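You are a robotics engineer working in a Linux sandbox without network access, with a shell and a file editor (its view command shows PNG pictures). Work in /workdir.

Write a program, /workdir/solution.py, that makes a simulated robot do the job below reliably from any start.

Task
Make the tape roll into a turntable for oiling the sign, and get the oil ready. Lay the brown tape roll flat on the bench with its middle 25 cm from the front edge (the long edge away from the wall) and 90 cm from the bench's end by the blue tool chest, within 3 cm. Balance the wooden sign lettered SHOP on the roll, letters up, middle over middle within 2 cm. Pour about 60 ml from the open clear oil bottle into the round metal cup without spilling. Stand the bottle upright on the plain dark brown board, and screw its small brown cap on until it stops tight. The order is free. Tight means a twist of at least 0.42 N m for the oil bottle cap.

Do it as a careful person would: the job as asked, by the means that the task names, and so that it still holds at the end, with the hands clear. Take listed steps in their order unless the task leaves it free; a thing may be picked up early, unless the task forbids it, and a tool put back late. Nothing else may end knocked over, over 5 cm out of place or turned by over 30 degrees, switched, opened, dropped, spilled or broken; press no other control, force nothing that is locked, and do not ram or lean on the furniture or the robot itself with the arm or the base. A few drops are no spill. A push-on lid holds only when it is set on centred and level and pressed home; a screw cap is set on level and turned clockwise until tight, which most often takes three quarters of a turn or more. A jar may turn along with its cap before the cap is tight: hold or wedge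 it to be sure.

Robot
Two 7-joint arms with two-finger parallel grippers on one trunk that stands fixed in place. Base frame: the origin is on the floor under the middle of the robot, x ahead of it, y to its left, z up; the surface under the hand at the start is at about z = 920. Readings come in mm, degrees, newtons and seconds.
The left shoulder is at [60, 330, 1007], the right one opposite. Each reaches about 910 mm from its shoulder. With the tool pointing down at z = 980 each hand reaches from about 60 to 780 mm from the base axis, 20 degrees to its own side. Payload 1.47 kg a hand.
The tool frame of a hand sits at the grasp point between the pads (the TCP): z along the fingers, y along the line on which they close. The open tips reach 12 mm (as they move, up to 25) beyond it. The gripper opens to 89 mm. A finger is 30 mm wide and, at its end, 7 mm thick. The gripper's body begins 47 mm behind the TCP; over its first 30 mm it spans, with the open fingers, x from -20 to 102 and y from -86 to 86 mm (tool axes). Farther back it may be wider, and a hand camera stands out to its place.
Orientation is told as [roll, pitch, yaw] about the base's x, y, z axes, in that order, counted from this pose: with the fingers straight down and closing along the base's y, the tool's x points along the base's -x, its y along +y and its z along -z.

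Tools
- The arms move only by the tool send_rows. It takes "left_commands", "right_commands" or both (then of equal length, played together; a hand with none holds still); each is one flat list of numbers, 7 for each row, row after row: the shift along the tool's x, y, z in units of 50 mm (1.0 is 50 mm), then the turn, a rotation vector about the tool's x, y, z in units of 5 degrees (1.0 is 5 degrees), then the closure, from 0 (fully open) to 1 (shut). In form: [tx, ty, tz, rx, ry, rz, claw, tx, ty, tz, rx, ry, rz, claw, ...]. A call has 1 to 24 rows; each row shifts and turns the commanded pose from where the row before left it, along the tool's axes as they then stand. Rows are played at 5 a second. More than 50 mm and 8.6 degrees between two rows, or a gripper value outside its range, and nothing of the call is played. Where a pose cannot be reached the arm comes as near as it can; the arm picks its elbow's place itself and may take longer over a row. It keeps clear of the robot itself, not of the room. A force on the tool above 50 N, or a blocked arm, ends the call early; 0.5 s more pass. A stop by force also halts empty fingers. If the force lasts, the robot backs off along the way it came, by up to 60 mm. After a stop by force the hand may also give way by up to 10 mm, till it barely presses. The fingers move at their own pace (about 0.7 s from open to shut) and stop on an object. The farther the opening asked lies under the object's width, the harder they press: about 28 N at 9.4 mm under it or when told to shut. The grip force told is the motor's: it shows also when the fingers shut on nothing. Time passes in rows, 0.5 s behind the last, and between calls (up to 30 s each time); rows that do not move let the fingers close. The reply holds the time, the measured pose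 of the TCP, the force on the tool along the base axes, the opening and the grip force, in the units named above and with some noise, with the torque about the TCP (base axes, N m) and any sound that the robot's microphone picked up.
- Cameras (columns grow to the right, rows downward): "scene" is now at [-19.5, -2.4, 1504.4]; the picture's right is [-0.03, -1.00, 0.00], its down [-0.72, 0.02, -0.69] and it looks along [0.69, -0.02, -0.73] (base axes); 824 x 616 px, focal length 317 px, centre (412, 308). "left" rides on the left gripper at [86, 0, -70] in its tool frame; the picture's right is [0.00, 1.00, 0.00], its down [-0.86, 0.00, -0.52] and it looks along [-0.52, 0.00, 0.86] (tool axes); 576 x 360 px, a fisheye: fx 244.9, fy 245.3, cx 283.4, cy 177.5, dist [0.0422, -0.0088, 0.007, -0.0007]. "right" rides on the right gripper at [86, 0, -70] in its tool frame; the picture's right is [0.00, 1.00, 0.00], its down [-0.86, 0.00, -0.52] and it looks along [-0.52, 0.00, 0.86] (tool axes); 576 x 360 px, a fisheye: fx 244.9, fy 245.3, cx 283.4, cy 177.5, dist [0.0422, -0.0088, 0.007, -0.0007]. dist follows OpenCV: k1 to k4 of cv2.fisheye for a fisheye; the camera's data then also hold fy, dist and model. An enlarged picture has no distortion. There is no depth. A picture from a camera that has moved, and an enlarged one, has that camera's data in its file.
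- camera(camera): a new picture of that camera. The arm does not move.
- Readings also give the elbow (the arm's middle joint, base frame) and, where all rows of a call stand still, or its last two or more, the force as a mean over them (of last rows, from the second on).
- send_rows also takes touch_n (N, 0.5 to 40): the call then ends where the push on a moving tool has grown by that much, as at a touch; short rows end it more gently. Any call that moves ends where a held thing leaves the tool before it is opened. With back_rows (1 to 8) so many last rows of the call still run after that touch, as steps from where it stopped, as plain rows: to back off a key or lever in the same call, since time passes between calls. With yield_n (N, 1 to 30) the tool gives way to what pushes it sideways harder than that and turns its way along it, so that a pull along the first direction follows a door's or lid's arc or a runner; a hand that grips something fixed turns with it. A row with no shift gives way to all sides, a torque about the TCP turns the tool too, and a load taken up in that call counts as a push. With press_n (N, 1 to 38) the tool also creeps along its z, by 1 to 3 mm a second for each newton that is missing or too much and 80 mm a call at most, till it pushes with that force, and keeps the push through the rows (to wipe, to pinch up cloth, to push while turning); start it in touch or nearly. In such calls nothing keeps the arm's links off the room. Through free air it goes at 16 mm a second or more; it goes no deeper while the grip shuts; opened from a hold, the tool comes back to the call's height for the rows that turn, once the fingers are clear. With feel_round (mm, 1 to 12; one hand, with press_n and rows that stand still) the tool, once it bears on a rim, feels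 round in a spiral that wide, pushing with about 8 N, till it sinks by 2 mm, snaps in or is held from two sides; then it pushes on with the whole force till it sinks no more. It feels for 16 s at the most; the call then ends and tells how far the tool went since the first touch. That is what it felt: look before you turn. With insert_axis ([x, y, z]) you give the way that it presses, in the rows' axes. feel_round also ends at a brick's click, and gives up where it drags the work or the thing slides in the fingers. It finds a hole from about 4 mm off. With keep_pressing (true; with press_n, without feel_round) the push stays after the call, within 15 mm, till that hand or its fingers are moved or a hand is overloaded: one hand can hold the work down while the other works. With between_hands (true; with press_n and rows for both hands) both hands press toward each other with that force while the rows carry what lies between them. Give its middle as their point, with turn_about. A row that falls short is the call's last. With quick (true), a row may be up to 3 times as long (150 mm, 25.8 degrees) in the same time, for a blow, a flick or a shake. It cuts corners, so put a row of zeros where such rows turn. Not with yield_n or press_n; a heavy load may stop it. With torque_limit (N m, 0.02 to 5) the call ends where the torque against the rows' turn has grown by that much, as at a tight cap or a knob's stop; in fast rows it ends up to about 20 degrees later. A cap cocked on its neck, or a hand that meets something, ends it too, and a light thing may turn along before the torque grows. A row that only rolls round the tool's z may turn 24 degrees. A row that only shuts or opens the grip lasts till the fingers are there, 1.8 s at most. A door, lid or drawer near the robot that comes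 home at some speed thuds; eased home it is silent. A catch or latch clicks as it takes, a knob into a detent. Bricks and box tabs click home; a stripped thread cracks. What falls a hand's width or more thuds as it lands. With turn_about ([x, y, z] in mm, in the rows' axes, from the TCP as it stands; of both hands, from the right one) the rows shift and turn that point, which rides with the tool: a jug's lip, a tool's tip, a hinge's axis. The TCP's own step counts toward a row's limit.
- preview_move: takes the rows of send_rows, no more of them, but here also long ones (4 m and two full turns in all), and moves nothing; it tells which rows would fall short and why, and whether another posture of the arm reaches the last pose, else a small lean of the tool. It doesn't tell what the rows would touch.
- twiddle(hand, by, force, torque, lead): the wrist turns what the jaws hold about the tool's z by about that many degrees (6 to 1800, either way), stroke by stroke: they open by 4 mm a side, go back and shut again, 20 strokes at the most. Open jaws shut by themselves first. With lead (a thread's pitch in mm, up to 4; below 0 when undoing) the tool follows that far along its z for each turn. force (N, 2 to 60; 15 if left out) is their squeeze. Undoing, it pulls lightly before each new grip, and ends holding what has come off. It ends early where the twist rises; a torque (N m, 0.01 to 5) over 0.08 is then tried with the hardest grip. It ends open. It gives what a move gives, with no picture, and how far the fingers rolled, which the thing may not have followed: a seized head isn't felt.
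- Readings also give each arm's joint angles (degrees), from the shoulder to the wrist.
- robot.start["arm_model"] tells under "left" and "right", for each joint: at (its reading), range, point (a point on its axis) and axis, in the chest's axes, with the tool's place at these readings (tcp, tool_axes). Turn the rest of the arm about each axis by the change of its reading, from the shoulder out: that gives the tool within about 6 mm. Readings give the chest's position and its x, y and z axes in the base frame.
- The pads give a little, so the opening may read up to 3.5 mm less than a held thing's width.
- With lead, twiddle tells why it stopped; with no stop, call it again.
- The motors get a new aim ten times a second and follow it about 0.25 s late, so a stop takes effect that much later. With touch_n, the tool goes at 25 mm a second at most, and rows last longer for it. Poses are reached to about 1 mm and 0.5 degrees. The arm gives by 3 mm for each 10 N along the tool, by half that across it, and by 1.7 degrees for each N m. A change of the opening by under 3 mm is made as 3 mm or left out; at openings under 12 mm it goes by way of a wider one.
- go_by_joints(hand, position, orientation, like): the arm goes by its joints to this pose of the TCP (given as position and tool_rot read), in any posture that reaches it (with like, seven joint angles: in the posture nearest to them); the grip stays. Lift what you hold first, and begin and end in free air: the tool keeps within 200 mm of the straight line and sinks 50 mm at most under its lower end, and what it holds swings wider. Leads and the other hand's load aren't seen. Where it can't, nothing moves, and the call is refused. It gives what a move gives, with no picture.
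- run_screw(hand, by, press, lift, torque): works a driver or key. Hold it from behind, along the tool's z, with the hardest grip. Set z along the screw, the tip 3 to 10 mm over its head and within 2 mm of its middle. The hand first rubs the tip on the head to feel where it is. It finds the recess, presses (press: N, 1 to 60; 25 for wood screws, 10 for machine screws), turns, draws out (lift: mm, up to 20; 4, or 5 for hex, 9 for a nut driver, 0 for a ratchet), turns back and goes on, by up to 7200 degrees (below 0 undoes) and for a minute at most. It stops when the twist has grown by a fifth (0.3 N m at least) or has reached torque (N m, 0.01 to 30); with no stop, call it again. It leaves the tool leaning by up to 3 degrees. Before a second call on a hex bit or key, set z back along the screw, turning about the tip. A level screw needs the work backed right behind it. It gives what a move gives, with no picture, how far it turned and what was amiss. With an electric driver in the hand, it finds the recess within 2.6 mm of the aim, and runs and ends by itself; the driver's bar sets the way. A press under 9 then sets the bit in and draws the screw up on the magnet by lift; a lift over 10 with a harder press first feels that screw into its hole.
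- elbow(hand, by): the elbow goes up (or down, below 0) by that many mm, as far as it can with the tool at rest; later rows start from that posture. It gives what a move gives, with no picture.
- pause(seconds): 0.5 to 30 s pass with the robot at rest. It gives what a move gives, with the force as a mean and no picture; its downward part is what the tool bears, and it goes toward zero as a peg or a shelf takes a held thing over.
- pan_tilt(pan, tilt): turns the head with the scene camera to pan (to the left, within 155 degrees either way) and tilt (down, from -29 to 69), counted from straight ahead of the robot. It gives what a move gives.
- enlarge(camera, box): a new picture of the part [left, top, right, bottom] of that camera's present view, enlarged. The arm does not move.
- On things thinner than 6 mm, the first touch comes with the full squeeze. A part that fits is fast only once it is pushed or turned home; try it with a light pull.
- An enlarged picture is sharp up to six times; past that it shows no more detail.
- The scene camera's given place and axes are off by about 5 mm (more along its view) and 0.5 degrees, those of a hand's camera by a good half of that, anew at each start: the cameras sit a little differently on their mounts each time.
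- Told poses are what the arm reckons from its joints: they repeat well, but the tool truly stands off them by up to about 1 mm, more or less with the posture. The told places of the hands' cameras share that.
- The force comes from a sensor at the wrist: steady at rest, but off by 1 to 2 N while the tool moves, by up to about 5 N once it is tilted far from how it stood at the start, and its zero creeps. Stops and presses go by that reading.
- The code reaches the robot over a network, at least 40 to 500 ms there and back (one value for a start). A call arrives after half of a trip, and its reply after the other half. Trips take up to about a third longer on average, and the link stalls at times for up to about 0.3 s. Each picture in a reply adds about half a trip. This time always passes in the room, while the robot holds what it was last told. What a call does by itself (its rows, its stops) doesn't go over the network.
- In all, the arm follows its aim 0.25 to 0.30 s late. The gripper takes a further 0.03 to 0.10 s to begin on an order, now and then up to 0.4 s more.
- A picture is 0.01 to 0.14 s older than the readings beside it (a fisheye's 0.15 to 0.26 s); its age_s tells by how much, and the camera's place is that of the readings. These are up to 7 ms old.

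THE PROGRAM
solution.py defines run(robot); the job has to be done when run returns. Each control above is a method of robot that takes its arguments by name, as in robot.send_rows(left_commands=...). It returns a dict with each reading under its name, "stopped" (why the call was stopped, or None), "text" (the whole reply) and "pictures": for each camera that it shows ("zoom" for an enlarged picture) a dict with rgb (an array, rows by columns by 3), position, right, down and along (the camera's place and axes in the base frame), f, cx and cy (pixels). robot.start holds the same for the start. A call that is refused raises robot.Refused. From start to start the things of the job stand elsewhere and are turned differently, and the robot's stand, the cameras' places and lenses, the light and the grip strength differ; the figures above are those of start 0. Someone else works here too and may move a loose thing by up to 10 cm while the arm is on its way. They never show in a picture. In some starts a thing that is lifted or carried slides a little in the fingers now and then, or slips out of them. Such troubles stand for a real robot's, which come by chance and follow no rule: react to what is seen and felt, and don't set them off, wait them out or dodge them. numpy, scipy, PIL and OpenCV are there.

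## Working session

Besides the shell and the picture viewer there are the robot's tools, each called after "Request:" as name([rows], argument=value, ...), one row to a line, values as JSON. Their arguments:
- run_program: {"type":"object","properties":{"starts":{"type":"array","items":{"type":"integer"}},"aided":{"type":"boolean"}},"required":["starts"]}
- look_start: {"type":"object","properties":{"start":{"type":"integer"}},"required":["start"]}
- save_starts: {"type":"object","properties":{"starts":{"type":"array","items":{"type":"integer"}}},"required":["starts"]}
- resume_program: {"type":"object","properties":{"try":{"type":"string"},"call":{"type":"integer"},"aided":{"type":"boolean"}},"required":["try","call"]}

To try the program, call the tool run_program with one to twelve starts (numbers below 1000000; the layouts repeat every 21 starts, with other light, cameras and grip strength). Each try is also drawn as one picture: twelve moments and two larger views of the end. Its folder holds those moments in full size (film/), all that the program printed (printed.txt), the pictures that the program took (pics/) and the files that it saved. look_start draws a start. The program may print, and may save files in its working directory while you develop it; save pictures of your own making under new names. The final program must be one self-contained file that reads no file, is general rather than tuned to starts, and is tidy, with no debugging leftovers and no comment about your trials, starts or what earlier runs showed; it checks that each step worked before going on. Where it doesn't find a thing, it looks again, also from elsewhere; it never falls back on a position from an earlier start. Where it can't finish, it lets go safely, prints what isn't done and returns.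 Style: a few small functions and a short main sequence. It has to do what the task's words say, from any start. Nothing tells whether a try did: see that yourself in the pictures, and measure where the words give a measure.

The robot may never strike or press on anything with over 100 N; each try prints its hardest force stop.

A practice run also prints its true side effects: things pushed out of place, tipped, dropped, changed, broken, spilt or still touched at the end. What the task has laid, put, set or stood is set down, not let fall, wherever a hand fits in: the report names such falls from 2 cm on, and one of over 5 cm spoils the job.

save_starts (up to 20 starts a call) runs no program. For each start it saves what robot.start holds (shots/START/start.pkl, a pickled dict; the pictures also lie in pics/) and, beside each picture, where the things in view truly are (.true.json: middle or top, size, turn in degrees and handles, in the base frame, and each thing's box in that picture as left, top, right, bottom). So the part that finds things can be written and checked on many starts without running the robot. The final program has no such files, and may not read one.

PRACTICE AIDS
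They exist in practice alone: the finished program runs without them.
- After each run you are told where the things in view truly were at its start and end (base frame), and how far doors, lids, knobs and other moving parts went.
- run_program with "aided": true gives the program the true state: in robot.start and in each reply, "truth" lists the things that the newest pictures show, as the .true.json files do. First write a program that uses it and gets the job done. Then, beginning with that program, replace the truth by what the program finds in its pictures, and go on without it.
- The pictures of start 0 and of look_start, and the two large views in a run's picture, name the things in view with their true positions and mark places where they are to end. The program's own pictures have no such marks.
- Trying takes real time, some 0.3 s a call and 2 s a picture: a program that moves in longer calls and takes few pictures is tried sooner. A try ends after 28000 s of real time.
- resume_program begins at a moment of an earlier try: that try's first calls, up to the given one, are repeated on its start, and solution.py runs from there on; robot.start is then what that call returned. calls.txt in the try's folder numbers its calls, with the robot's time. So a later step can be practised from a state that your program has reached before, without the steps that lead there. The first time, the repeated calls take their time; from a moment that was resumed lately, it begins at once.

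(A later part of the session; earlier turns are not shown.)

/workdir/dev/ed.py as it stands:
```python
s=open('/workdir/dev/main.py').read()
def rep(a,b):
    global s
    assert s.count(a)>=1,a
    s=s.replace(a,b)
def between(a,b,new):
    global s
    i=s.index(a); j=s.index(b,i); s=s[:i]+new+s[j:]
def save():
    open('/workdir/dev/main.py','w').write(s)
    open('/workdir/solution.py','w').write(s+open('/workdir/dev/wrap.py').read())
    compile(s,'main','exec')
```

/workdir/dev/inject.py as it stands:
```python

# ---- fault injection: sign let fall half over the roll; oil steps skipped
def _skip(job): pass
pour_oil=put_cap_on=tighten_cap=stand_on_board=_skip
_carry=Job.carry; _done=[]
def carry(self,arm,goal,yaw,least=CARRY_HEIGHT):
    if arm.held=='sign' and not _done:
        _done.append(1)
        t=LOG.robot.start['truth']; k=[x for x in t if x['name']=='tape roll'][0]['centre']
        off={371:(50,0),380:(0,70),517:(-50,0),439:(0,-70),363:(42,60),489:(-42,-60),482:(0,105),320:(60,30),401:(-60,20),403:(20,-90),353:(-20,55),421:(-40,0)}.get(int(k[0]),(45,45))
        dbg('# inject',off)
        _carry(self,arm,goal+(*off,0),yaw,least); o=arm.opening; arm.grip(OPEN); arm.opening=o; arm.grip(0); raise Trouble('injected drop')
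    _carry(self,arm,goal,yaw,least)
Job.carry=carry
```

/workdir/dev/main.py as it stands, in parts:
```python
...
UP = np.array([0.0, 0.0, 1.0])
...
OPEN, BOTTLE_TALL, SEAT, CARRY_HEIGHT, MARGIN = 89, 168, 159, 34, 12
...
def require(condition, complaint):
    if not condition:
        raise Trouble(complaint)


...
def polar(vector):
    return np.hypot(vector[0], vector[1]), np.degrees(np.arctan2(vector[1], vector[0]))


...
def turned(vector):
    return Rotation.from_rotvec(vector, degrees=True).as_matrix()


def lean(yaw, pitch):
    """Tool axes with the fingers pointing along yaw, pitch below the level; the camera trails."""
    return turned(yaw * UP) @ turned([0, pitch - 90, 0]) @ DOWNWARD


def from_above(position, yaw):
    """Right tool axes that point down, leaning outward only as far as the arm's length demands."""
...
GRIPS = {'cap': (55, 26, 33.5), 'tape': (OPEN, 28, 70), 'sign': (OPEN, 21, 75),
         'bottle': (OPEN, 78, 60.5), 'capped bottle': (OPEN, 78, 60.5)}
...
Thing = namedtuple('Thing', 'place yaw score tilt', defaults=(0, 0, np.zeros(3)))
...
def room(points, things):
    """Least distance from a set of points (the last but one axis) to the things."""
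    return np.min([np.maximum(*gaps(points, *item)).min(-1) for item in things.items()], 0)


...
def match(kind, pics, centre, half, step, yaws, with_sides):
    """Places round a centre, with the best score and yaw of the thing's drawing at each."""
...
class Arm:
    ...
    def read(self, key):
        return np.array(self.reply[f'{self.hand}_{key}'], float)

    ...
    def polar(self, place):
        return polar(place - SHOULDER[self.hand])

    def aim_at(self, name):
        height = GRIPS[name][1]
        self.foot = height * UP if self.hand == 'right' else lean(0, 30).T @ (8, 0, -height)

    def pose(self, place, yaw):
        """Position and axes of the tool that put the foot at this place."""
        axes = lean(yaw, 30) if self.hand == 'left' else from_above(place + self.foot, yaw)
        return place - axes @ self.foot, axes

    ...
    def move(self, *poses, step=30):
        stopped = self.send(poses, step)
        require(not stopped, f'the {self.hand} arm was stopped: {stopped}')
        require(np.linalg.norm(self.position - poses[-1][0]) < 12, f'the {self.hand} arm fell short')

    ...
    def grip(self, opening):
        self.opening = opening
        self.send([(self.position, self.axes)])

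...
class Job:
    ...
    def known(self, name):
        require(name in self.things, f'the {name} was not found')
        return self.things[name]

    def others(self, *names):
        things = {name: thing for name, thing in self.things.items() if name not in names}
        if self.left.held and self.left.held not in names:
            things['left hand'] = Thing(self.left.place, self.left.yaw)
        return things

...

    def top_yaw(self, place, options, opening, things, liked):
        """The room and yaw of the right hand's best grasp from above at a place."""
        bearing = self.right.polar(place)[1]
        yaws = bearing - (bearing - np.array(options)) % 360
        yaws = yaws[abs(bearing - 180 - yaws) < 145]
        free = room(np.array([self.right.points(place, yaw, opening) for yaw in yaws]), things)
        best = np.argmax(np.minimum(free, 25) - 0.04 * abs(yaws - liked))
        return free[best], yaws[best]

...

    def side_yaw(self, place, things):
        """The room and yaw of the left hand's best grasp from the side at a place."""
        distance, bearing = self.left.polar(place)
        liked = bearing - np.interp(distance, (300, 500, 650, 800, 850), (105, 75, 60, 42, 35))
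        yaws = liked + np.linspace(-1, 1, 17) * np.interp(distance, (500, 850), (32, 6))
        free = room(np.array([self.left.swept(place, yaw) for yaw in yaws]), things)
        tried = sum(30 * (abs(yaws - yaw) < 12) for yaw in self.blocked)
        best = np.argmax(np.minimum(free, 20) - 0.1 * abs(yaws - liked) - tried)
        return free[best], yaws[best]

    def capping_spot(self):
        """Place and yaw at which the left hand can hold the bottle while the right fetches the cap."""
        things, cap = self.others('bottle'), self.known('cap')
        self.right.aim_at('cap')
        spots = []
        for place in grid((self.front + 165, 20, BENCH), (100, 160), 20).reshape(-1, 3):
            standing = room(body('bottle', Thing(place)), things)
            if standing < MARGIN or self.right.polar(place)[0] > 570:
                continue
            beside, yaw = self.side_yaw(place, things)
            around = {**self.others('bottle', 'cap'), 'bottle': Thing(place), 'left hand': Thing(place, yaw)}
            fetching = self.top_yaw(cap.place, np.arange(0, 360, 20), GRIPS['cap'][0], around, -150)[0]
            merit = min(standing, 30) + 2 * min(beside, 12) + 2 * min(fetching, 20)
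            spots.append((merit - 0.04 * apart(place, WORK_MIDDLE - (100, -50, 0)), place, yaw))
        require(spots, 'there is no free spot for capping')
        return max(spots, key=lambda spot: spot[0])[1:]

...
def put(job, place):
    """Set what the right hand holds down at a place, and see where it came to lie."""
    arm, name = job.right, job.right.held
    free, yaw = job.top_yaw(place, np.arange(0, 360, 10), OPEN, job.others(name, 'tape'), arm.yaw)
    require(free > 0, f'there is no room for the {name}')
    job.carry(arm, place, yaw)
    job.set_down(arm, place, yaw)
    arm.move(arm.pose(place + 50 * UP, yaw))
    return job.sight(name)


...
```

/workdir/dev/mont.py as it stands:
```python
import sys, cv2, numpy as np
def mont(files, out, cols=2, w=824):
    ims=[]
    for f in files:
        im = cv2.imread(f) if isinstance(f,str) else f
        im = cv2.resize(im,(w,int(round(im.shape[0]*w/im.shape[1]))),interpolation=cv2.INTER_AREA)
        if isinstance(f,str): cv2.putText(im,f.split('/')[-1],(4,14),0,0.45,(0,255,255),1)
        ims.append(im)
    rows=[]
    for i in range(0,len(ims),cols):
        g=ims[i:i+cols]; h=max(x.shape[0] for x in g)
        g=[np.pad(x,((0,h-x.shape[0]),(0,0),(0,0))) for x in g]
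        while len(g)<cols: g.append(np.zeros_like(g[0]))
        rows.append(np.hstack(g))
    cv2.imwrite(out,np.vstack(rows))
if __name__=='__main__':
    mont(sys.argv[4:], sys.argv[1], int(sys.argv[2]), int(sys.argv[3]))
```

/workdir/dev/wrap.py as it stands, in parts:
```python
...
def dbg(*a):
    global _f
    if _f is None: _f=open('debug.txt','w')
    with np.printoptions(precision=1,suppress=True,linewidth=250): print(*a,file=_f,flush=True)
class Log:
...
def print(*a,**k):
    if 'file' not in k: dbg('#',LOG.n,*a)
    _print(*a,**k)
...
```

Request:
run_program(starts=[0,1,2,3,4,6,7,8,9,10], aided=true)

```text
start 0: the program ran to its end; ended at 364 s after 171 calls; force stops 0; side effects: shop sign tipped; shop sign was dropped, not set down; picture: runs/018_start0/film.png
truly, at the start (base frame, mm): tape roll middle [371.0, -196.0, 937.0], turned 95.0 degrees; bench wing top top [820.0, 130.0, 920.0], turned -90.0 degrees; engraved shop sign middle [751.0, -344.0, 929.0], turned -90.0 degrees; finishing oil bottle middle [692.0, -133.0, 1004.0], turned 15.0 degrees; oil cup middle [482.0, 329.0, 950.0], turned 3.0 degrees; walnut blank middle [675.0, 54.0, 929.0], turned 4.0 degrees; oil bottle cap middle [450.0, -60.0, 928.0], turned -90.0 degrees; sanding block middle [685.0, 255.0, 935.0], turned -18.0 degrees
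truly, at the end (base frame, mm): tape roll middle [587.0, -146.0, 937.0], turned -161.0 degrees; bench wing top top [820.0, 130.0, 920.0], turned -90.0 degrees; engraved shop sign middle [657.0, -170.0, 957.0], turned -75.0 degrees; finishing oil bottle middle [692.0, -133.0, 1004.0], turned 16.0 degrees; oil cup middle [482.0, 329.0, 950.0], turned 3.0 degrees; walnut blank middle [675.0, 54.0, 929.0], turned 4.0 degrees; rubber stamp middle [650.0, 475.0, 959.0], turned -78.0 degrees; job card middle [660.0, 620.0, 920.0], turned -97.0 degrees; sponge middle [675.0, 365.0, 936.0]
measure_bench done 
find_things done 
_skip done 
_skip done 
_skip done 
_skip done 
lay_tape done 
balance_sign: injected drop
balance_sign: there is no room for the hand at the sign
balance_sign: there is no room for the hand at the sign
balance_sign: there is no room for the hand at the sign
balance_sign: there is no room for the hand at the sign
balance_sign: there is no room for the hand at the sign
Not done: balance sign

start 1: the program ran to its end; ended at 153 s after 126 calls; force stops 0; side effects: none; picture: runs/018_start1/film.png
truly, at the start (base frame, mm): tape roll middle [380.0, -229.0, 937.0], turned 2.0 degrees; bench wing top top [770.0, 180.0, 920.0], turned -90.0 degrees; engraved shop sign middle [596.0, -304.0, 929.0], turned -90.0 degrees; finishing oil bottle middle [412.0, -115.0, 1004.0], turned 153.0 degrees; oil cup middle [470.0, 414.0, 950.0], turned 22.0 degrees; walnut blank middle [599.0, 80.0, 929.0], turned -68.0 degrees; oil bottle cap middle [400.0, -10.0, 928.0], turned -90.0 degrees; sanding block middle [635.0, 305.0, 935.0], turned -18.0 degrees
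truly, at the end (base frame, mm): tape roll middle [530.0, -92.0, 937.0], turned 2.0 degrees; bench wing top top [770.0, 180.0, 920.0], turned -90.0 degrees; engraved shop sign middle [560.0, -3.0, 929.0], turned -51.0 degrees; finishing oil bottle middle [412.0, -115.0, 1004.0], turned 153.0 degrees; oil cup middle [470.0, 414.0, 950.0], turned 22.0 degrees; walnut blank middle [611.0, 90.0, 929.0], turned -59.0 degrees; rubber stamp middle [600.0, 525.0, 959.0], turned -78.0 degrees; sponge middle [625.0, 415.0, 936.0]; job card middle [610.0, 670.0, 920.0], turned -97.0 degrees; bench brush middle [735.0, 440.0, 959.0], turned -88.0 degrees; sanding block middle [635.0, 305.0, 935.0], turned -18.0 degrees
measure_bench done 
find_things done 
_skip done 
_skip done 
_skip done 
_skip done 
lay_tape done 
balance_sign: injected drop
balance_sign: there is no room for the hand at the sign
balance_sign: there is no room for the hand at the sign
balance_sign: there is no room for the hand at the sign
balance_sign: there is no room for the hand at the sign
balance_sign: there is no room for the hand at the sign
Not done: balance sign

start 2: the program ran to its end; ended at 321 s after 180 calls; force stops 0; side effects: none; picture: runs/018_start2/film.png
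truly, at the start (base frame, mm): tape roll middle [517.0, -258.0, 937.0], turned 96.0 degrees; bench wing top top [770.0, 180.0, 920.0], turned -90.0 degrees; engraved shop sign middle [630.0, -367.0, 929.0], turned -90.0 degrees; finishing oil bottle middle [318.0, 9.0, 1004.0], turned 89.0 degrees; oil cup middle [393.0, 227.0, 950.0], turned -173.0 degrees; walnut blank middle [552.0, 69.0, 929.0], turned 87.0 degrees; oil bottle cap middle [400.0, -10.0, 928.0], turned -90.0 degrees
truly, at the end (base frame, mm): tape roll middle [533.0, -95.0, 937.0], turned 96.0 degrees; bench wing top top [770.0, 180.0, 920.0], turned -90.0 degrees; engraved shop sign middle [466.0, -139.0, 947.0], turned -22.0 degrees; finishing oil bottle middle [318.0, 9.0, 1004.0], turned 89.0 degrees; oil cup middle [393.0, 227.0, 950.0], turned -173.0 degrees; walnut blank middle [552.0, 69.0, 929.0], turned 87.0 degrees; rubber stamp middle [600.0, 525.0, 959.0], turned -78.0 degrees; sponge middle [625.0, 415.0, 936.0]; job card middle [610.0, 670.0, 920.0], turned -97.0 degrees; bench brush middle [735.0, 440.0, 959.0], turned -88.0 degrees; sanding block middle [635.0, 305.0, 935.0], turned -18.0 degrees
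measure_bench done 
find_things done 
_skip done 
_skip done 
_skip done 
_skip done 
lay_tape done 
balance_sign: injected drop
balance_sign: there is no room for the hand at the sign
balance_sign: there is no room for the hand at the sign
balance_sign: there is no room for the hand at the sign
balance_sign: there is no room for the hand at the sign
balance_sign: there is no room for the hand at the sign
Not done: balance sign

start 3: the program ran to its end; ended at 192 s after 119 calls; force stops 0; side effects: none; picture: runs/018_start3/film.png
truly, at the start (base frame, mm): tape roll middle [439.0, -153.0, 937.0], turned 90.0 degrees; bench wing top top [820.0, 130.0, 920.0], turned -90.0 degrees; engraved shop sign middle [735.0, -363.0, 929.0], turned -90.0 degrees; finishing oil bottle middle [455.0, 38.0, 1004.0], turned -30.0 degrees; oil cup middle [527.0, 365.0, 950.0], turned 7.0 degrees; walnut blank middle [670.0, 115.0, 929.0], turned -84.0 degrees; oil bottle cap middle [450.0, -60.0, 928.0], turned -90.0 degrees
truly, at the end (base frame, mm): tape roll middle [586.0, -134.0, 937.0], turned 90.0 degrees; bench wing top top [820.0, 130.0, 920.0], turned -90.0 degrees; engraved shop sign middle [586.0, -129.0, 964.0], turned -90.0 degrees; finishing oil bottle middle [455.0, 38.0, 1004.0], turned -30.0 degrees; oil cup middle [527.0, 365.0, 950.0], turned 7.0 degrees; walnut blank middle [670.0, 115.0, 929.0], turned -84.0 degrees; rubber stamp middle [650.0, 475.0, 959.0], turned -78.0 degrees; job card middle [660.0, 620.0, 920.0], turned -97.0 degrees; sponge middle [675.0, 365.0, 936.0]
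measure_bench done 
find_things done 
_skip done 
_skip done 
_skip done 
_skip done 
lay_tape done 
balance_sign: injected drop
freeing the right hand: the right arm was stopped: stopped in row 3 (right hand): the held thing left the tool; the commanded pose is now the measured one
balance_sign done 
The job is done.

start 4: the program ran to its end; ended at 232 s after 125 calls; force stops 0; side effects: none; picture: runs/018_start4/film.png
truly, at the start (base frame, mm): tape roll middle [363.0, -207.0, 937.0], turned -95.0 degrees; bench wing top top [720.0, 130.0, 920.0], turned -90.0 degrees; engraved shop sign middle [579.0, -316.0, 929.0], turned -90.0 degrees; finishing oil bottle middle [301.0, 66.0, 1004.0], turned -18.0 degrees; oil cup middle [430.0, 237.0, 950.0], turned -132.0 degrees; walnut blank middle [593.0, -8.0, 929.0], turned -175.0 degrees; oil bottle cap middle [350.0, -60.0, 928.0], turned -90.0 degrees
truly, at the end (base frame, mm): tape roll middle [489.0, -137.0, 937.0], turned -95.0 degrees; bench wing top top [720.0, 130.0, 920.0], turned -90.0 degrees; engraved shop sign middle [486.0, -135.0, 964.0], turned -50.0 degrees; finishing oil bottle middle [301.0, 66.0, 1004.0], turned -18.0 degrees; oil cup middle [430.0, 237.0, 950.0], turned -132.0 degrees; walnut blank middle [593.0, -8.0, 929.0], turned -175.0 degrees; rubber stamp middle [550.0, 475.0, 959.0], turned -78.0 degrees; job card middle [560.0, 620.0, 920.0], turned -97.0 degrees; sponge middle [575.0, 365.0, 936.0]; bench brush middle [685.0, 390.0, 959.0], turned -88.0 degrees; sanding block middle [585.0, 255.0, 935.0], turned -18.0 degrees; ink pad middle [735.0, 615.0, 928.0], turned -90.0 degrees
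measure_bench done 
find_things done 
_skip done 
_skip done 
_skip done 
_skip done 
lay_tape done 
balance_sign: injected drop
balance_sign done 
The job is done.

start 6: the program ran to its end; ended at 158 s after 108 calls; force stops 0; side effects: none; picture: runs/018_start6/film.png
truly, at the start (base frame, mm): tape roll middle [489.0, -270.0, 937.0], turned 6.0 degrees; bench wing top top [770.0, 130.0, 920.0], turned -90.0 degrees; engraved shop sign middle [714.0, -183.0, 929.0], turned -90.0 degrees; finishing oil bottle middle [437.0, 31.0, 1004.0], turned -77.0 degrees; oil cup middle [476.0, 374.0, 950.0], turned -110.0 degrees; walnut blank middle [612.0, 70.0, 929.0], turned 141.0 degrees; oil bottle cap middle [400.0, -60.0, 928.0], turned -90.0 degrees
truly, at the end (base frame, mm): tape roll middle [532.0, -137.0, 937.0], turned 6.0 degrees; bench wing top top [770.0, 130.0, 920.0], turned -90.0 degrees; engraved shop sign middle [537.0, -137.0, 964.0], turned -70.0 degrees; finishing oil bottle middle [437.0, 31.0, 1004.0], turned -77.0 degrees; oil cup middle [476.0, 374.0, 950.0], turned -110.0 degrees; walnut blank middle [612.0, 70.0, 929.0], turned 141.0 degrees; rubber stamp middle [600.0, 475.0, 959.0], turned -78.0 degrees; job card middle [610.0, 620.0, 920.0], turned -97.0 degrees; sponge middle [625.0, 365.0, 936.0]; bench brush middle [735.0, 390.0, 959.0], turned -88.0 degrees
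measure_bench done 
find_things done 
_skip done 
_skip done 
_skip done 
_skip done 
lay_tape done 
balance_sign: injected drop
balance_sign done 
The job is done.

start 7: the program ran to its end; ended at 180 s after 126 calls; force stops 0; side effects: none; picture: runs/018_start7/film.png
truly, at the start (base frame, mm): tape roll middle [482.0, -234.0, 937.0], turned 96.0 degrees; bench wing top top [720.0, 180.0, 920.0], turned -90.0 degrees; engraved shop sign middle [663.0, -159.0, 929.0], turned -90.0 degrees; finishing oil bottle middle [425.0, 121.0, 1004.0], turned 164.0 degrees; oil cup middle [376.0, 400.0, 950.0], turned 37.0 degrees; walnut blank middle [575.0, 92.0, 929.0], turned -177.0 degrees; oil bottle cap middle [350.0, -10.0, 928.0], turned -90.0 degrees
truly, at the end (base frame, mm): tape roll middle [484.0, -90.0, 937.0], turned 96.0 degrees; bench wing top top [720.0, 180.0, 920.0], turned -90.0 degrees; engraved shop sign middle [484.0, -95.0, 964.0], turned -100.0 degrees; finishing oil bottle middle [425.0, 121.0, 1004.0], turned 164.0 degrees; oil cup middle [376.0, 400.0, 950.0], turned 37.0 degrees; walnut blank middle [575.0, 92.0, 929.0], turned -177.0 degrees; rubber stamp middle [550.0, 525.0, 959.0], turned -78.0 degrees; sponge middle [575.0, 415.0, 936.0]; job card middle [560.0, 670.0, 920.0], turned -97.0 degrees; bench brush middle [685.0, 440.0, 959.0], turned -88.0 degrees; sanding block middle [585.0, 305.0, 935.0], turned -18.0 degrees; ink pad middle [735.0, 665.0, 928.0], turned -90.0 degrees
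measure_bench done 
find_things done 
_skip done 
_skip done 
_skip done 
_skip done 
lay_tape done 
balance_sign: injected drop
balance_sign done 
The job is done.

start 8: the program ran to its end; ended at 292 s after 150 calls; force stops 0; side effects: shop sign was dropped, not set down; picture: runs/018_start8/film.png
truly, at the start (base frame, mm): tape roll middle [320.0, -171.0, 937.0], turned 179.0 degrees; bench wing top top [770.0, 130.0, 920.0], turned -90.0 degrees; engraved shop sign middle [532.0, -314.0, 929.0], turned -90.0 degrees; finishing oil bottle middle [658.0, -54.0, 1004.0], turned 65.0 degrees; oil cup middle [486.0, 392.0, 950.0], turned 30.0 degrees; walnut blank middle [460.0, 158.0, 929.0], turned 129.0 degrees; oil bottle cap middle [400.0, -60.0, 928.0], turned -90.0 degrees; sanding block middle [635.0, 255.0, 935.0], turned -18.0 degrees
truly, at the end (base frame, mm): tape roll middle [532.0, -141.0, 937.0], turned -160.0 degrees; bench wing top top [770.0, 130.0, 920.0], turned -90.0 degrees; engraved shop sign middle [598.0, -113.0, 946.0], turned -78.0 degrees; finishing oil bottle middle [662.0, -54.0, 1004.0], turned 67.0 degrees; oil cup middle [486.0, 392.0, 950.0], turned 30.0 degrees; walnut blank middle [460.0, 158.0, 929.0], turned 129.0 degrees; rubber stamp middle [600.0, 475.0, 959.0], turned -78.0 degrees; job card middle [610.0, 620.0, 920.0], turned -97.0 degrees; sponge middle [625.0, 365.0, 936.0]; bench brush middle [735.0, 390.0, 959.0], turned -88.0 degrees
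measure_bench done 
find_things done 
_skip done 
_skip done 
_skip done 
_skip done 
lay_tape done 
balance_sign: injected drop
balance_sign: there is no room for the hand at the sign
balance_sign: there is no room for the hand at the sign
balance_sign: there is no room for the hand at the sign
balance_sign: there is no room for the hand at the sign
balance_sign: there is no room for the hand at the sign
Not done: balance sign

start 9: the program ran to its end; ended at 201 s after 151 calls; force stops 0; side effects: none; picture: runs/018_start9/film.png
truly, at the start (base frame, mm): tape roll middle [401.0, -223.0, 937.0], turned -179.0 degrees; bench wing top top [820.0, 130.0, 920.0], turned -90.0 degrees; engraved shop sign middle [734.0, -154.0, 929.0], turned -90.0 degrees; finishing oil bottle middle [550.0, 252.0, 1004.0], turned 145.0 degrees; oil cup middle [409.0, 332.0, 950.0], turned -8.0 degrees; walnut blank middle [721.0, 70.0, 929.0], turned 13.0 degrees; oil bottle cap middle [450.0, -60.0, 928.0], turned -90.0 degrees
truly, at the end (base frame, mm): tape roll middle [582.0, -138.0, 937.0], turned -178.0 degrees; bench wing top top [820.0, 130.0, 920.0], turned -90.0 degrees; engraved shop sign middle [507.0, -120.0, 929.0], turned -88.0 degrees; finishing oil bottle middle [550.0, 252.0, 1004.0], turned 145.0 degrees; oil cup middle [409.0, 332.0, 950.0], turned -8.0 degrees; walnut blank middle [721.0, 70.0, 929.0], turned 13.0 degrees; rubber stamp middle [650.0, 475.0, 959.0], turned -78.0 degrees; job card middle [660.0, 620.0, 920.0], turned -97.0 degrees; sponge middle [675.0, 365.0, 936.0]
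measure_bench done 
find_things done 
_skip done 
_skip done 
_skip done 
_skip done 
lay_tape: the fingers did not close on the tape
lay_tape done 
balance_sign: injected drop
balance_sign: there is no room for the hand at the sign
balance_sign: there is no room for the hand at the sign
balance_sign: there is no room for the hand at the sign
balance_sign: there is no room for the hand at the sign
balance_sign: there is no room for the hand at the sign
Not done: balance sign

start 10: the program ran to its end; ended at 194 s after 138 calls; force stops 0; side effects: none; picture: runs/018_start10/film.png
truly, at the start (base frame, mm): tape roll middle [403.0, -346.0, 937.0], turned 87.0 degrees; bench wing top top [770.0, 80.0, 920.0], turned -90.0 degrees; engraved shop sign middle [696.0, -497.0, 929.0], turned -90.0 degrees; finishing oil bottle middle [401.0, -19.0, 1004.0], turned 40.0 degrees; oil cup middle [467.0, 250.0, 950.0], turned -115.0 degrees; walnut blank middle [649.0, 12.0, 929.0], turned 138.0 degrees; oil bottle cap middle [400.0, -110.0, 928.0], turned -90.0 degrees
truly, at the end (base frame, mm): tape roll middle [535.0, -189.0, 937.0], turned 91.0 degrees; bench wing top top [770.0, 80.0, 920.0], turned -90.0 degrees; engraved shop sign middle [534.0, -187.0, 964.0], turned -90.0 degrees; finishing oil bottle middle [401.0, -19.0, 1004.0], turned 40.0 degrees; oil cup middle [467.0, 250.0, 950.0], turned -115.0 degrees; walnut blank middle [649.0, 12.0, 929.0], turned 138.0 degrees; rubber stamp middle [600.0, 425.0, 959.0], turned -78.0 degrees; job card middle [610.0, 570.0, 920.0], turned -97.0 degrees; sponge middle [625.0, 315.0, 936.0]
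measure_bench done 
find_things done 
_skip done 
_skip done 
_skip done 
_skip done 
lay_tape: the fingers did not close on the tape
lay_tape done 
balance_sign: the right arm was stopped: stopped in row 5 (right hand): the held thing left the tool; the commanded pose is now the measured one
balance_sign done 
The job is done.
```

```bash
cd /workdir/runs; python - <<'E'
import re,glob,numpy as np
for f in sorted(glob.glob('01[1357]_*/debug.txt'))+['018_start10/debug.txt']:
    L=open(f).read().split('\n'); last={}; first={}; pend=None
    for l in L:
        m=re.match(r'\s+T (engraved shop sign|tape roll) \[(.*?)\] (\S+) (\S+)',l)
        if m: last[m.group(1)]=(m.group(2),m.group(3),m.group(4))
        m=re.match(r'\s+F \d+ (sign|tape) hand \[(.*?)\]',l)
        if m and not pend: first[m.group(1)]=m.group(2)
        if l.startswith('#') and ('left the tool' in l or 'slipped' in l): pend=l[:28]; fr=dict(first)
        if pend and re.match(r'\s+F \d+ (sign|tape) hand',l):
            k='sign' if 'sign' in pend else 'tape'
            print(f[:11],pend[2:20],'from',fr.get(k),'to',last.get('engraved shop sign' if k=='sign' else 'tape roll'),'tape',last.get('tape roll',[''])[0] if k=='sign' else ''); pend=None
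E
cd ../dev; python mont.py /tmp/m.png 3 520 $(for r in 1 2 9; do ls ../runs/018_start$r/pics/*zoom.png | tail -1; done) $(for r in 3 4 6; do ls ../runs/018_start$r/pics/*_right.png | tail -3 | head -1; done); for r in 1 2 3 4 6 7 9; do echo == $r; grep -A28 "injected drop" ../runs/018_start$r/debug.txt | grep "T engr\|F.*sign" | head -3; done
```

```text
011_start2/ 212 lay_tape: the  from  541.9 -205.9  920.  to ('533.0, -104.0, 937.0', '88.0', '0') tape 
013_start10 229 balance_sign:  from  691.8 -498.   920.  to ('678.0, -460.0, 929.0', '-91.0', '0') tape 535.0, -189.0, 938.0
013_start15 243 lay_tape: the  from  457.9 -304.1  920.  to ('524.0, -209.0, 937.0', '171.0', '0') tape 
013_start18 195 lay_tape: the  from  374.  -429.1  920.  to ('394.0, -405.0, 937.0', '-177.0', '0') tape 
013_start4/ 210 balance_sign:  from  577.7 -315.7  920.  to ('563.0, -285.0, 929.0', '-83.0', '0') tape 488.0, -137.0, 938.0
015_start34 246 balance_sign:  from  691.  -373.6  920.  to ('694.0, -373.0, 929.0', '-89.0', '0') tape 586.0, -141.0, 938.0
015_start35 234 balance_sign:  from  658.6 -397.6  920.  to ('647.0, -354.0, 929.0', '-90.0', '0') tape 586.0, -142.0, 938.0
015_start35 258 balance_sign:  from  648.4 -352.7  920.  to ('645.0, -346.0, 929.0', '-90.0', '0') tape 586.0, -142.0, 938.0
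015_start39 204 lay_tape: the  from  376.6 -434.9  920.  to ('387.0, -416.0, 937.0', '-177.0', '0') tape 
015_start39 258 balance_sign:  from  565.8 -389.6  920.  to ('557.0, -360.0, 929.0', '-87.0', '0') tape 533.0, -188.0, 938.0
015_start43 238 balance_sign:  from  596.8 -305.3  920.  to ('580.0, -256.0, 929.0', '-84.0', '0') tape 536.0, -96.0, 938.0
017_start52 272 balance_sign:  from  694.6 -496.2  920.  to ('632.0, -373.0, 929.0', '-91.0', '0') tape 540.0, -191.0, 937.0
018_start10 97 balance_sign: t from  693.2 -499.   920.  to ('660.0, -445.0, 929.0', '-90.0', '0') tape 535.0, -189.0, 938.0
== 1
  F 84 sign head [562.7  -2.1 920. ] 309.0 0.56  err [2.7 0.9] 1.4s
  F 93 sign head [562.7  -2.1 920. ] 309.0 0.56  err [2.7 0.9] 1.1s
== 2
      T engraved shop sign [466.0, -139.0, 947.0] -22.0 31
  F 94 sign head [ 464.4 -136.2  944.9] 338.5 0.45 [ 31.1 -13.8   0. ] err [-1.6  2.8] 6.4s
  F 104 sign hand [ 467.  -139.1  939.4] 339.0 0.38 [22.4 -8.6  0. ] err [ 1.  -0.1] 5.7s
== 3
  F 80 sign head [ 618.5 -215.8  920. ] 250.5 0.27  err [28.5 -8.8] 8.5s
  F 94 sign hand [ 586.1 -207.7  940.6] 269.5 0.38 [11.   0.9  0. ] err [-3.9 -0.7] 5.8s
  F 98 sign hand [ 587.5 -209.3  939. ] 267.5 0.41 [11. -0.  0.] err [-2.5 -2.3] 5.6s
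== 4
  F 82 sign head [551.8 -77.  931.1] 307.0 0.45 [4.9 3.4 0. ] err [ 3.8 -0. ] 6.8s
      T engraved shop sign [569.0, -101.0, 942.0] -51.0 7
      T engraved shop sign [601.0, -137.0, 939.0] -51.0 6
== 6
  F 81 sign head [ 474.2 -204.   920. ] 286.5 0.55  err [3.2 0. ] 1.2s
  F 86 sign hand [ 472.5 -202.5  920. ] 286.5 0.50  err [1.5 1.5] 1.0s
      T engraved shop sign [473.0, -203.0, 929.0] -74.0 0
== 7
  F 83 sign head [518.8   0.8 920. ] 265.5 0.39  err [29.8 -3.2] 1.3s
  F 97 sign hand [493.8   5.2 955. ] 261.0 0.29  err [4.8 1.2] 5.7s
== 9
  F 109 sign head [ 508.3 -118.8  920. ] 271.5 0.61  err [1.3 1.2] 1.1s
  F 118 sign head [ 508.3 -118.8  920. ] 271.5 0.61  err [1.3 1.2] 1.2s
```

View /tmp/m.png

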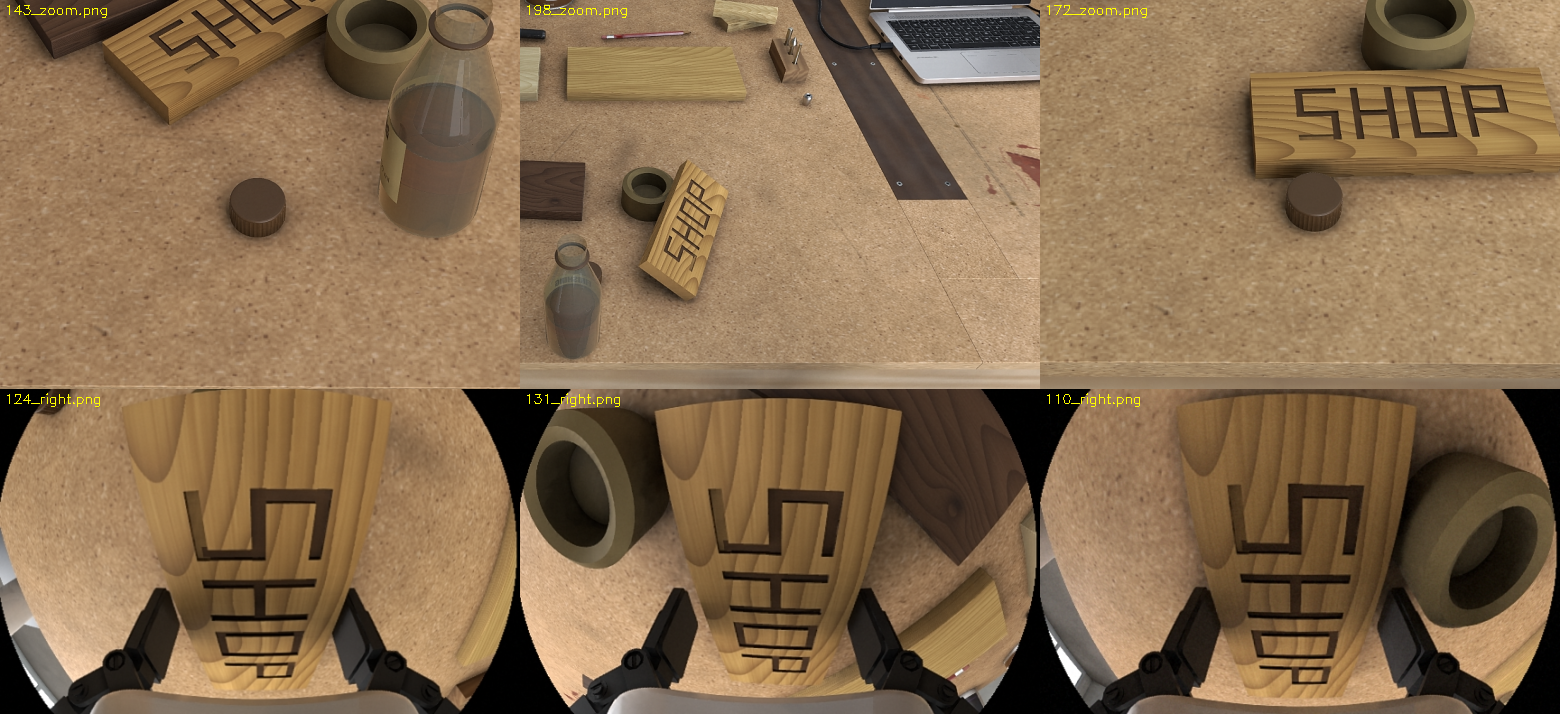

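```bash
cd /workdir/dev; python - <<'E'
from ed import *
rep('''    def aim_at(self, name):
        height = GRIPS[name][1]
        self.foot = height * UP if self.hand == 'right' else lean(0, 30).T @ (8, 0, -height)
''','''    def aim_at(self, name, shift=0):
        height = GRIPS[name][1]
        self.foot = np.array([shift, 0, height]) if self.hand == 'right' else lean(0, 30).T @ (8, 0, -height)
''')
rep("from_above(place + self.foot, yaw)","from_above(place + self.foot[2] * UP, yaw)")
between("    def top_yaw(self","    def side_yaw(self",'''    def top_yaw(self, thing, options, opening, things, liked):
        """The room and yaw of the right hand's best grasp of a thing from above."""
        place, bearing = thing.place, self.right.polar(thing.place)[1]
        yaws = bearing - (bearing - np.array(options)) % 360
        yaws = yaws[abs(bearing - 180 - yaws) < 145]
        points = np.array([self.right.points(place, yaw, opening) for yaw in yaws])
        free = room(place + (points - place) @ turned(thing.tilt).T, things)
        best = np.argmax(np.minimum(free, 25) - 0.04 * abs(yaws - liked))
        return free[best], yaws[best]

    def grasp_yaw(self, name):
        """Aim the right hand at a thing, at the sign off its middle if need be; gives the yaw that has room."""
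        arm, thing, grasps = self.right, self.known(name), []
        options = (thing.yaw, thing.yaw + 180) if name == 'sign' else np.arange(0, 360, 10)
        for shift in range(-75, 76, 15) if name == 'sign' else [0]:
            arm.aim_at(name, shift)
            grasps.append((*self.top_yaw(thing, options, GRIPS[name][0], self.others(name), arm.yaw), shift))
        free, yaw, shift = max(grasps, key=lambda grasp: min(grasp[0], 4) - 0.05 * abs(grasp[2]))
        require(free > -3, f'there is no room for the hand at the {name}')
        arm.aim_at(name, shift)
        return yaw

''')
rep("self.top_yaw(cap.place, np.arange","self.top_yaw(cap, np.arange")
rep("job.top_yaw(place, np.arange","job.top_yaw(Thing(place), np.arange")
save()
E
sed -i 's/^pour_oil=put_cap_on.*$//' inject.py
python - <<'E'
s=open('/workdir/dev/inject.py').read()
s=s.replace("o=arm.opening; arm.grip(OPEN); arm.opening=o; arm.grip(0); raise","arm.grip(OPEN); arm.move(arm.pose(arm.place+30*UP,arm.yaw)); arm.grip(0); raise")
s+='''
# ---- fault injection: the cap seems to stop early, once
_tw=Log.__getattr__; _tdone=[]
def _ga(s,name):
    f=_tw(s,name)
    if name!='twiddle' or _tdone: return f
    def g(**kw):
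        _tdone.append(1); r=f(**kw); dbg('# inject cap', r['text'][-300:]); r=dict(r); r['text']=re.sub(r'rolled: *\\S+','rolled: 60',r['text']); return r
    return g
Log.__getattr__=_ga
'''
open('/workdir/dev/inject.py','w').write(s)
E
cat main.py wrap.py inject.py > ../solution.py
```

```text
(no output)
```

Request:
run_program(starts=[0,1,2,6,7,8,9,11,12], aided=true)

```text
start 0: the program ran to its end; ended at 790 s after 416 calls; force stops 0; side effects: none; picture: runs/019_start0/film.png
truly, at the start (base frame, mm): tape roll middle [371.0, -196.0, 937.0], turned 95.0 degrees; bench wing top top [820.0, 130.0, 920.0], turned -90.0 degrees; engraved shop sign middle [751.0, -344.0, 929.0], turned -90.0 degrees; finishing oil bottle middle [692.0, -133.0, 1004.0], turned 15.0 degrees; oil cup middle [482.0, 329.0, 950.0], turned 3.0 degrees; walnut blank middle [675.0, 54.0, 929.0], turned 4.0 degrees; oil bottle cap middle [450.0, -60.0, 928.0], turned -90.0 degrees; sanding block middle [685.0, 255.0, 935.0], turned -18.0 degrees
truly, at the end (base frame, mm): tape roll middle [588.0, -142.0, 937.0], turned 95.0 degrees; bench wing top top [820.0, 130.0, 920.0], turned -90.0 degrees; engraved shop sign middle [654.0, -141.0, 947.0], turned -97.0 degrees; finishing oil bottle middle [673.0, 54.0, 1022.0], turned 23.0 degrees; oil cup middle [482.0, 329.0, 950.0], turned 3.0 degrees; walnut blank middle [675.0, 54.0, 929.0], turned 4.0 degrees; rubber stamp middle [650.0, 475.0, 959.0], turned -78.0 degrees; job card middle [660.0, 620.0, 920.0], turned -97.0 degrees; sponge middle [675.0, 365.0, 936.0]
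measure_bench done 
find_things done 
pour_oil done 58 ml
put_cap_on done 
tighten_cap: the cap stopped too early, and has been turned back
tighten_cap done 
stand_on_board done 
lay_tape done 
balance_sign: injected drop
balance_sign: the right arm fell short
balance_sign: the right arm fell short
balance_sign: the right arm fell short
balance_sign: the right arm fell short
balance_sign: the right arm fell short
Not done: balance sign

start 1: the program ran to its end; ended at 542 s after 338 calls; force stops 0; side effects: none; picture: runs/019_start1/film.png
truly, at the start (base frame, mm): tape roll middle [380.0, -229.0, 937.0], turned 2.0 degrees; bench wing top top [770.0, 180.0, 920.0], turned -90.0 degrees; engraved shop sign middle [596.0, -304.0, 929.0], turned -90.0 degrees; finishing oil bottle middle [412.0, -115.0, 1004.0], turned 153.0 degrees; oil cup middle [470.0, 414.0, 950.0], turned 22.0 degrees; walnut blank middle [599.0, 80.0, 929.0], turned -68.0 degrees; oil bottle cap middle [400.0, -10.0, 928.0], turned -90.0 degrees; sanding block middle [635.0, 305.0, 935.0], turned -18.0 degrees
truly, at the end (base frame, mm): tape roll middle [533.0, -91.0, 937.0], turned 2.0 degrees; bench wing top top [770.0, 180.0, 920.0], turned -90.0 degrees; engraved shop sign middle [533.0, -89.0, 964.0], turned -70.0 degrees; finishing oil bottle middle [603.0, 75.0, 1022.0], turned -165.0 degrees; oil cup middle [470.0, 414.0, 950.0], turned 22.0 degrees; walnut blank middle [599.0, 80.0, 929.0], turned -68.0 degrees; rubber stamp middle [600.0, 525.0, 959.0], turned -78.0 degrees; sponge middle [625.0, 415.0, 936.0]; job card middle [610.0, 670.0, 920.0], turned -97.0 degrees; bench brush middle [735.0, 440.0, 959.0], turned -88.0 degrees; sanding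 block middle [635.0, 305.0, 935.0], turned -18.0 degrees
measure_bench done 
find_things done 
pour_oil done 58 ml
put_cap_on done 
tighten_cap: the cap stopped too early, and has been turned back
tighten_cap done 
stand_on_board done 
lay_tape done 
balance_sign: injected drop
balance_sign done 
The job is done.

start 2: the program ran to its end; ended at 622 s after 355 calls; force stops 0; side effects: none; picture: runs/019_start2/film.png
truly, at the start (base frame, mm): tape roll middle [517.0, -258.0, 937.0], turned 96.0 degrees; bench wing top top [770.0, 180.0, 920.0], turned -90.0 degrees; engraved shop sign middle [630.0, -367.0, 929.0], turned -90.0 degrees; finishing oil bottle middle [318.0, 9.0, 1004.0], turned 89.0 degrees; oil cup middle [393.0, 227.0, 950.0], turned -173.0 degrees; walnut blank middle [552.0, 69.0, 929.0], turned 87.0 degrees; oil bottle cap middle [400.0, -10.0, 928.0], turned -90.0 degrees
truly, at the end (base frame, mm): bench wing top top [770.0, 180.0, 920.0], turned -90.0 degrees; engraved shop sign middle [531.0, -93.0, 964.0], turned -18.0 degrees; finishing oil bottle middle [552.0, 69.0, 1022.0], turned 126.0 degrees; oil cup middle [393.0, 227.0, 950.0], turned -173.0 degrees; walnut blank middle [552.0, 69.0, 929.0], turned 87.0 degrees; rubber stamp middle [600.0, 525.0, 959.0], turned -78.0 degrees; sponge middle [625.0, 415.0, 936.0]; job card middle [610.0, 670.0, 920.0], turned -97.0 degrees; bench brush middle [735.0, 440.0, 959.0], turned -88.0 degrees; sanding block middle [635.0, 305.0, 935.0], turned -18.0 degrees
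measure_bench done 
find_things done 
pour_oil: the bottle slid in the fingers
pour_oil done 57 ml
put_cap_on done 
tighten_cap: the cap stopped too early, and has been turned back
tighten_cap done 
stand_on_board done 
lay_tape done 
balance_sign: injected drop
balance_sign done 
The job is done.

start 6: the program ran to its end; ended at 520 s after 314 calls; force stops 0; side effects: none; picture: runs/019_start6/film.png
truly, at the start (base frame, mm): tape roll middle [489.0, -270.0, 937.0], turned 6.0 degrees; bench wing top top [770.0, 130.0, 920.0], turned -90.0 degrees; engraved shop sign middle [714.0, -183.0, 929.0], turned -90.0 degrees; finishing oil bottle middle [437.0, 31.0, 1004.0], turned -77.0 degrees; oil cup middle [476.0, 374.0, 950.0], turned -110.0 degrees; walnut blank middle [612.0, 70.0, 929.0], turned 141.0 degrees; oil bottle cap middle [400.0, -60.0, 928.0], turned -90.0 degrees
truly, at the end (base frame, mm): tape roll middle [536.0, -134.0, 937.0], turned 6.0 degrees; bench wing top top [770.0, 130.0, 920.0], turned -90.0 degrees; engraved shop sign middle [539.0, -135.0, 964.0], turned -70.0 degrees; finishing oil bottle middle [619.0, 69.0, 1022.0], turned -42.0 degrees; oil cup middle [476.0, 374.0, 950.0], turned -110.0 degrees; walnut blank middle [612.0, 70.0, 929.0], turned 141.0 degrees; rubber stamp middle [600.0, 475.0, 959.0], turned -78.0 degrees; job card middle [610.0, 620.0, 920.0], turned -97.0 degrees; sponge middle [625.0, 365.0, 936.0]; bench brush middle [735.0, 390.0, 959.0], turned -88.0 degrees
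measure_bench done 
find_things done 
pour_oil done 61 ml
put_cap_on done 
tighten_cap: the cap stopped too early, and has been turned back
tighten_cap done 
stand_on_board done 
lay_tape done 
balance_sign: injected drop
balance_sign done 
The job is done.

start 7: the program ran to its end; ended at 489 s after 321 calls; force stops 0; side effects: none; picture: runs/019_start7/film.png
truly, at the start (base frame, mm): tape roll middle [482.0, -234.0, 937.0], turned 96.0 degrees; bench wing top top [720.0, 180.0, 920.0], turned -90.0 degrees; engraved shop sign middle [663.0, -159.0, 929.0], turned -90.0 degrees; finishing oil bottle middle [425.0, 121.0, 1004.0], turned 164.0 degrees; oil cup middle [376.0, 400.0, 950.0], turned 37.0 degrees; walnut blank middle [575.0, 92.0, 929.0], turned -177.0 degrees; oil bottle cap middle [350.0, -10.0, 928.0], turned -90.0 degrees
truly, at the end (base frame, mm): tape roll middle [481.0, -91.0, 937.0], turned 96.0 degrees; bench wing top top [720.0, 180.0, 920.0], turned -90.0 degrees; engraved shop sign middle [483.0, -92.0, 964.0], turned -90.0 degrees; finishing oil bottle middle [578.0, 88.0, 1022.0], turned -168.0 degrees; oil cup middle [376.0, 400.0, 950.0], turned 37.0 degrees; walnut blank middle [575.0, 92.0, 929.0], turned -177.0 degrees; rubber stamp middle [550.0, 525.0, 959.0], turned -78.0 degrees; sponge middle [575.0, 415.0, 936.0]; job card middle [560.0, 670.0, 920.0], turned -97.0 degrees; bench brush middle [685.0, 440.0, 959.0], turned -88.0 degrees; sanding block middle [585.0, 305.0, 935.0], turned -18.0 degrees; ink pad middle [735.0, 665.0, 928.0], turned -90.0 degrees
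measure_bench done 
find_things done 
pour_oil done 58 ml
put_cap_on done 
tighten_cap: the cap stopped too early, and has been turned back
tighten_cap done 
stand_on_board done 
lay_tape done 
balance_sign: injected drop
balance_sign done 
The job is done.

start 8: the program ran to its end; ended at 576 s after 325 calls; force stops 0; side effects: none; picture: runs/019_start8/film.png
truly, at the start (base frame, mm): tape roll middle [320.0, -171.0, 937.0], turned 179.0 degrees; bench wing top top [770.0, 130.0, 920.0], turned -90.0 degrees; engraved shop sign middle [532.0, -314.0, 929.0], turned -90.0 degrees; finishing oil bottle middle [658.0, -54.0, 1004.0], turned 65.0 degrees; oil cup middle [486.0, 392.0, 950.0], turned 30.0 degrees; walnut blank middle [460.0, 158.0, 929.0], turned 129.0 degrees; oil bottle cap middle [400.0, -60.0, 928.0], turned -90.0 degrees; sanding block middle [635.0, 255.0, 935.0], turned -18.0 degrees
truly, at the end (base frame, mm): tape roll middle [531.0, -140.0, 937.0], turned 180.0 degrees; bench wing top top [770.0, 130.0, 920.0], turned -90.0 degrees; engraved shop sign middle [527.0, -138.0, 964.0], turned -120.0 degrees; finishing oil bottle middle [481.0, -6.0, 1004.0], turned 5.0 degrees; oil cup middle [486.0, 392.0, 950.0], turned 30.0 degrees; walnut blank middle [460.0, 158.0, 929.0], turned 129.0 degrees; rubber stamp middle [600.0, 475.0, 959.0], turned -78.0 degrees; job card middle [610.0, 620.0, 920.0], turned -97.0 degrees; sponge middle [625.0, 365.0, 936.0]; bench brush middle [735.0, 390.0, 959.0], turned -88.0 degrees
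measure_bench done 
find_things done 
pour_oil done 62 ml
put_cap_on done 
tighten_cap: the cap stopped too early, and has been turned back
freeing the left hand: the left arm fell short
tighten_cap: it found no way there; nothing moved
tighten_cap: it found no way there; nothing moved
tighten_cap: it found no way there; nothing moved
tighten_cap: it found no way there; nothing moved
tighten_cap: it found no way there; nothing moved
lay_tape done 
balance_sign: injected drop
balance_sign done 
Not done: tighten cap, stand on board

start 9: the program ran to its end; ended at 511 s after 313 calls; force stops 0; side effects: none; picture: runs/019_start9/film.png
truly, at the start (base frame, mm): tape roll middle [401.0, -223.0, 937.0], turned -179.0 degrees; bench wing top top [820.0, 130.0, 920.0], turned -90.0 degrees; engraved shop sign middle [734.0, -154.0, 929.0], turned -90.0 degrees; finishing oil bottle middle [550.0, 252.0, 1004.0], turned 145.0 degrees; oil cup middle [409.0, 332.0, 950.0], turned -8.0 degrees; walnut blank middle [721.0, 70.0, 929.0], turned 13.0 degrees; oil bottle cap middle [450.0, -60.0, 928.0], turned -90.0 degrees
truly, at the end (base frame, mm): tape roll middle [581.0, -136.0, 937.0], turned -176.0 degrees; bench wing top top [820.0, 130.0, 920.0], turned -90.0 degrees; engraved shop sign middle [581.0, -134.0, 964.0], turned -90.0 degrees; finishing oil bottle middle [722.0, 68.0, 1022.0], turned 151.0 degrees; oil cup middle [409.0, 332.0, 950.0], turned -8.0 degrees; walnut blank middle [721.0, 70.0, 929.0], turned 13.0 degrees; rubber stamp middle [650.0, 475.0, 959.0], turned -78.0 degrees; job card middle [660.0, 620.0, 920.0], turned -97.0 degrees; sponge middle [675.0, 365.0, 936.0]
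measure_bench done 
find_things done 
pour_oil done 60 ml
put_cap_on done 
tighten_cap: the cap stopped too early, and has been turned back
tighten_cap done 
stand_on_board done 
lay_tape done 
balance_sign: the right arm was stopped: stopped in row 3 (right hand): the held thing left the tool; the commanded pose is now the measured one
balance_sign done 
The job is done.

start 11: the program ran to its end; ended at 540 s after 335 calls; force stops 0; side effects: none; picture: runs/019_start11/film.png
truly, at the start (base frame, mm): tape roll middle [353.0, -252.0, 937.0], turned 173.0 degrees; bench wing top top [770.0, 180.0, 920.0], turned -90.0 degrees; engraved shop sign middle [708.0, -142.0, 929.0], turned -90.0 degrees; finishing oil bottle middle [374.0, 188.0, 1004.0], turned 46.0 degrees; oil cup middle [395.0, 363.0, 950.0], turned -120.0 degrees; walnut blank middle [674.0, 131.0, 929.0], turned -88.0 degrees; oil bottle cap middle [400.0, -10.0, 928.0], turned -90.0 degrees; sanding block middle [635.0, 305.0, 935.0], turned -18.0 degrees
truly, at the end (base frame, mm): tape roll middle [532.0, -87.0, 937.0], turned 174.0 degrees; bench wing top top [770.0, 180.0, 920.0], turned -90.0 degrees; engraved shop sign middle [533.0, -86.0, 964.0], turned -88.0 degrees; finishing oil bottle middle [673.0, 129.0, 1022.0], turned 87.0 degrees; oil cup middle [395.0, 363.0, 950.0], turned -120.0 degrees; walnut blank middle [674.0, 131.0, 929.0], turned -88.0 degrees; rubber stamp middle [600.0, 525.0, 959.0], turned -78.0 degrees; sponge middle [625.0, 415.0, 936.0]; job card middle [610.0, 670.0, 920.0], turned -97.0 degrees; bench brush middle [735.0, 440.0, 959.0], turned -88.0 degrees; sanding block middle [635.0, 305.0, 935.0], turned -18.0 degrees
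measure_bench done 
find_things done 
pour_oil done 59 ml
put_cap_on done 
tighten_cap: the cap stopped too early, and has been turned back
tighten_cap done 
stand_on_board done 
lay_tape done 
balance_sign: injected drop
balance_sign done 
The job is done.

start 12: the program ran to its end; ended at 579 s after 321 calls; force stops 0; side effects: none; picture: runs/019_start12/film.png
truly, at the start (base frame, mm): tape roll middle [421.0, -229.0, 937.0], turned -176.0 degrees; bench wing top top [770.0, 130.0, 920.0], turned -90.0 degrees; engraved shop sign middle [686.0, -299.0, 929.0], turned -90.0 degrees; finishing oil bottle middle [358.0, 49.0, 1004.0], turned 115.0 degrees; oil cup middle [536.0, 3.0, 950.0], turned 173.0 degrees; walnut blank middle [677.0, -54.0, 929.0], turned 88.0 degrees; oil bottle cap middle [400.0, -60.0, 928.0], turned -90.0 degrees; sanding block middle [635.0, 255.0, 935.0], turned -18.0 degrees
truly, at the end (base frame, mm): tape roll middle [535.0, -143.0, 937.0], turned -177.0 degrees; bench wing top top [770.0, 130.0, 920.0], turned -90.0 degrees; engraved shop sign middle [537.0, -143.0, 964.0], turned 140.0 degrees; finishing oil bottle middle [678.0, -57.0, 1022.0], turned 172.0 degrees; oil cup middle [536.0, 3.0, 950.0], turned 173.0 degrees; walnut blank middle [677.0, -54.0, 929.0], turned 88.0 degrees; rubber stamp middle [600.0, 475.0, 959.0], turned -78.0 degrees; job card middle [610.0, 620.0, 920.0], turned -97.0 degrees; sponge middle [625.0, 365.0, 936.0]; bench brush middle [735.0, 390.0, 959.0], turned -88.0 degrees
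measure_bench done 
find_things done 
pour_oil done 56 ml
put_cap_on done 
tighten_cap: the cap stopped too early, and has been turned back
tighten_cap done 
stand_on_board done 
lay_tape done 
balance_sign: the fingers came down on something at the sign
balance_sign: injected drop
balance_sign done 
The job is done.
```

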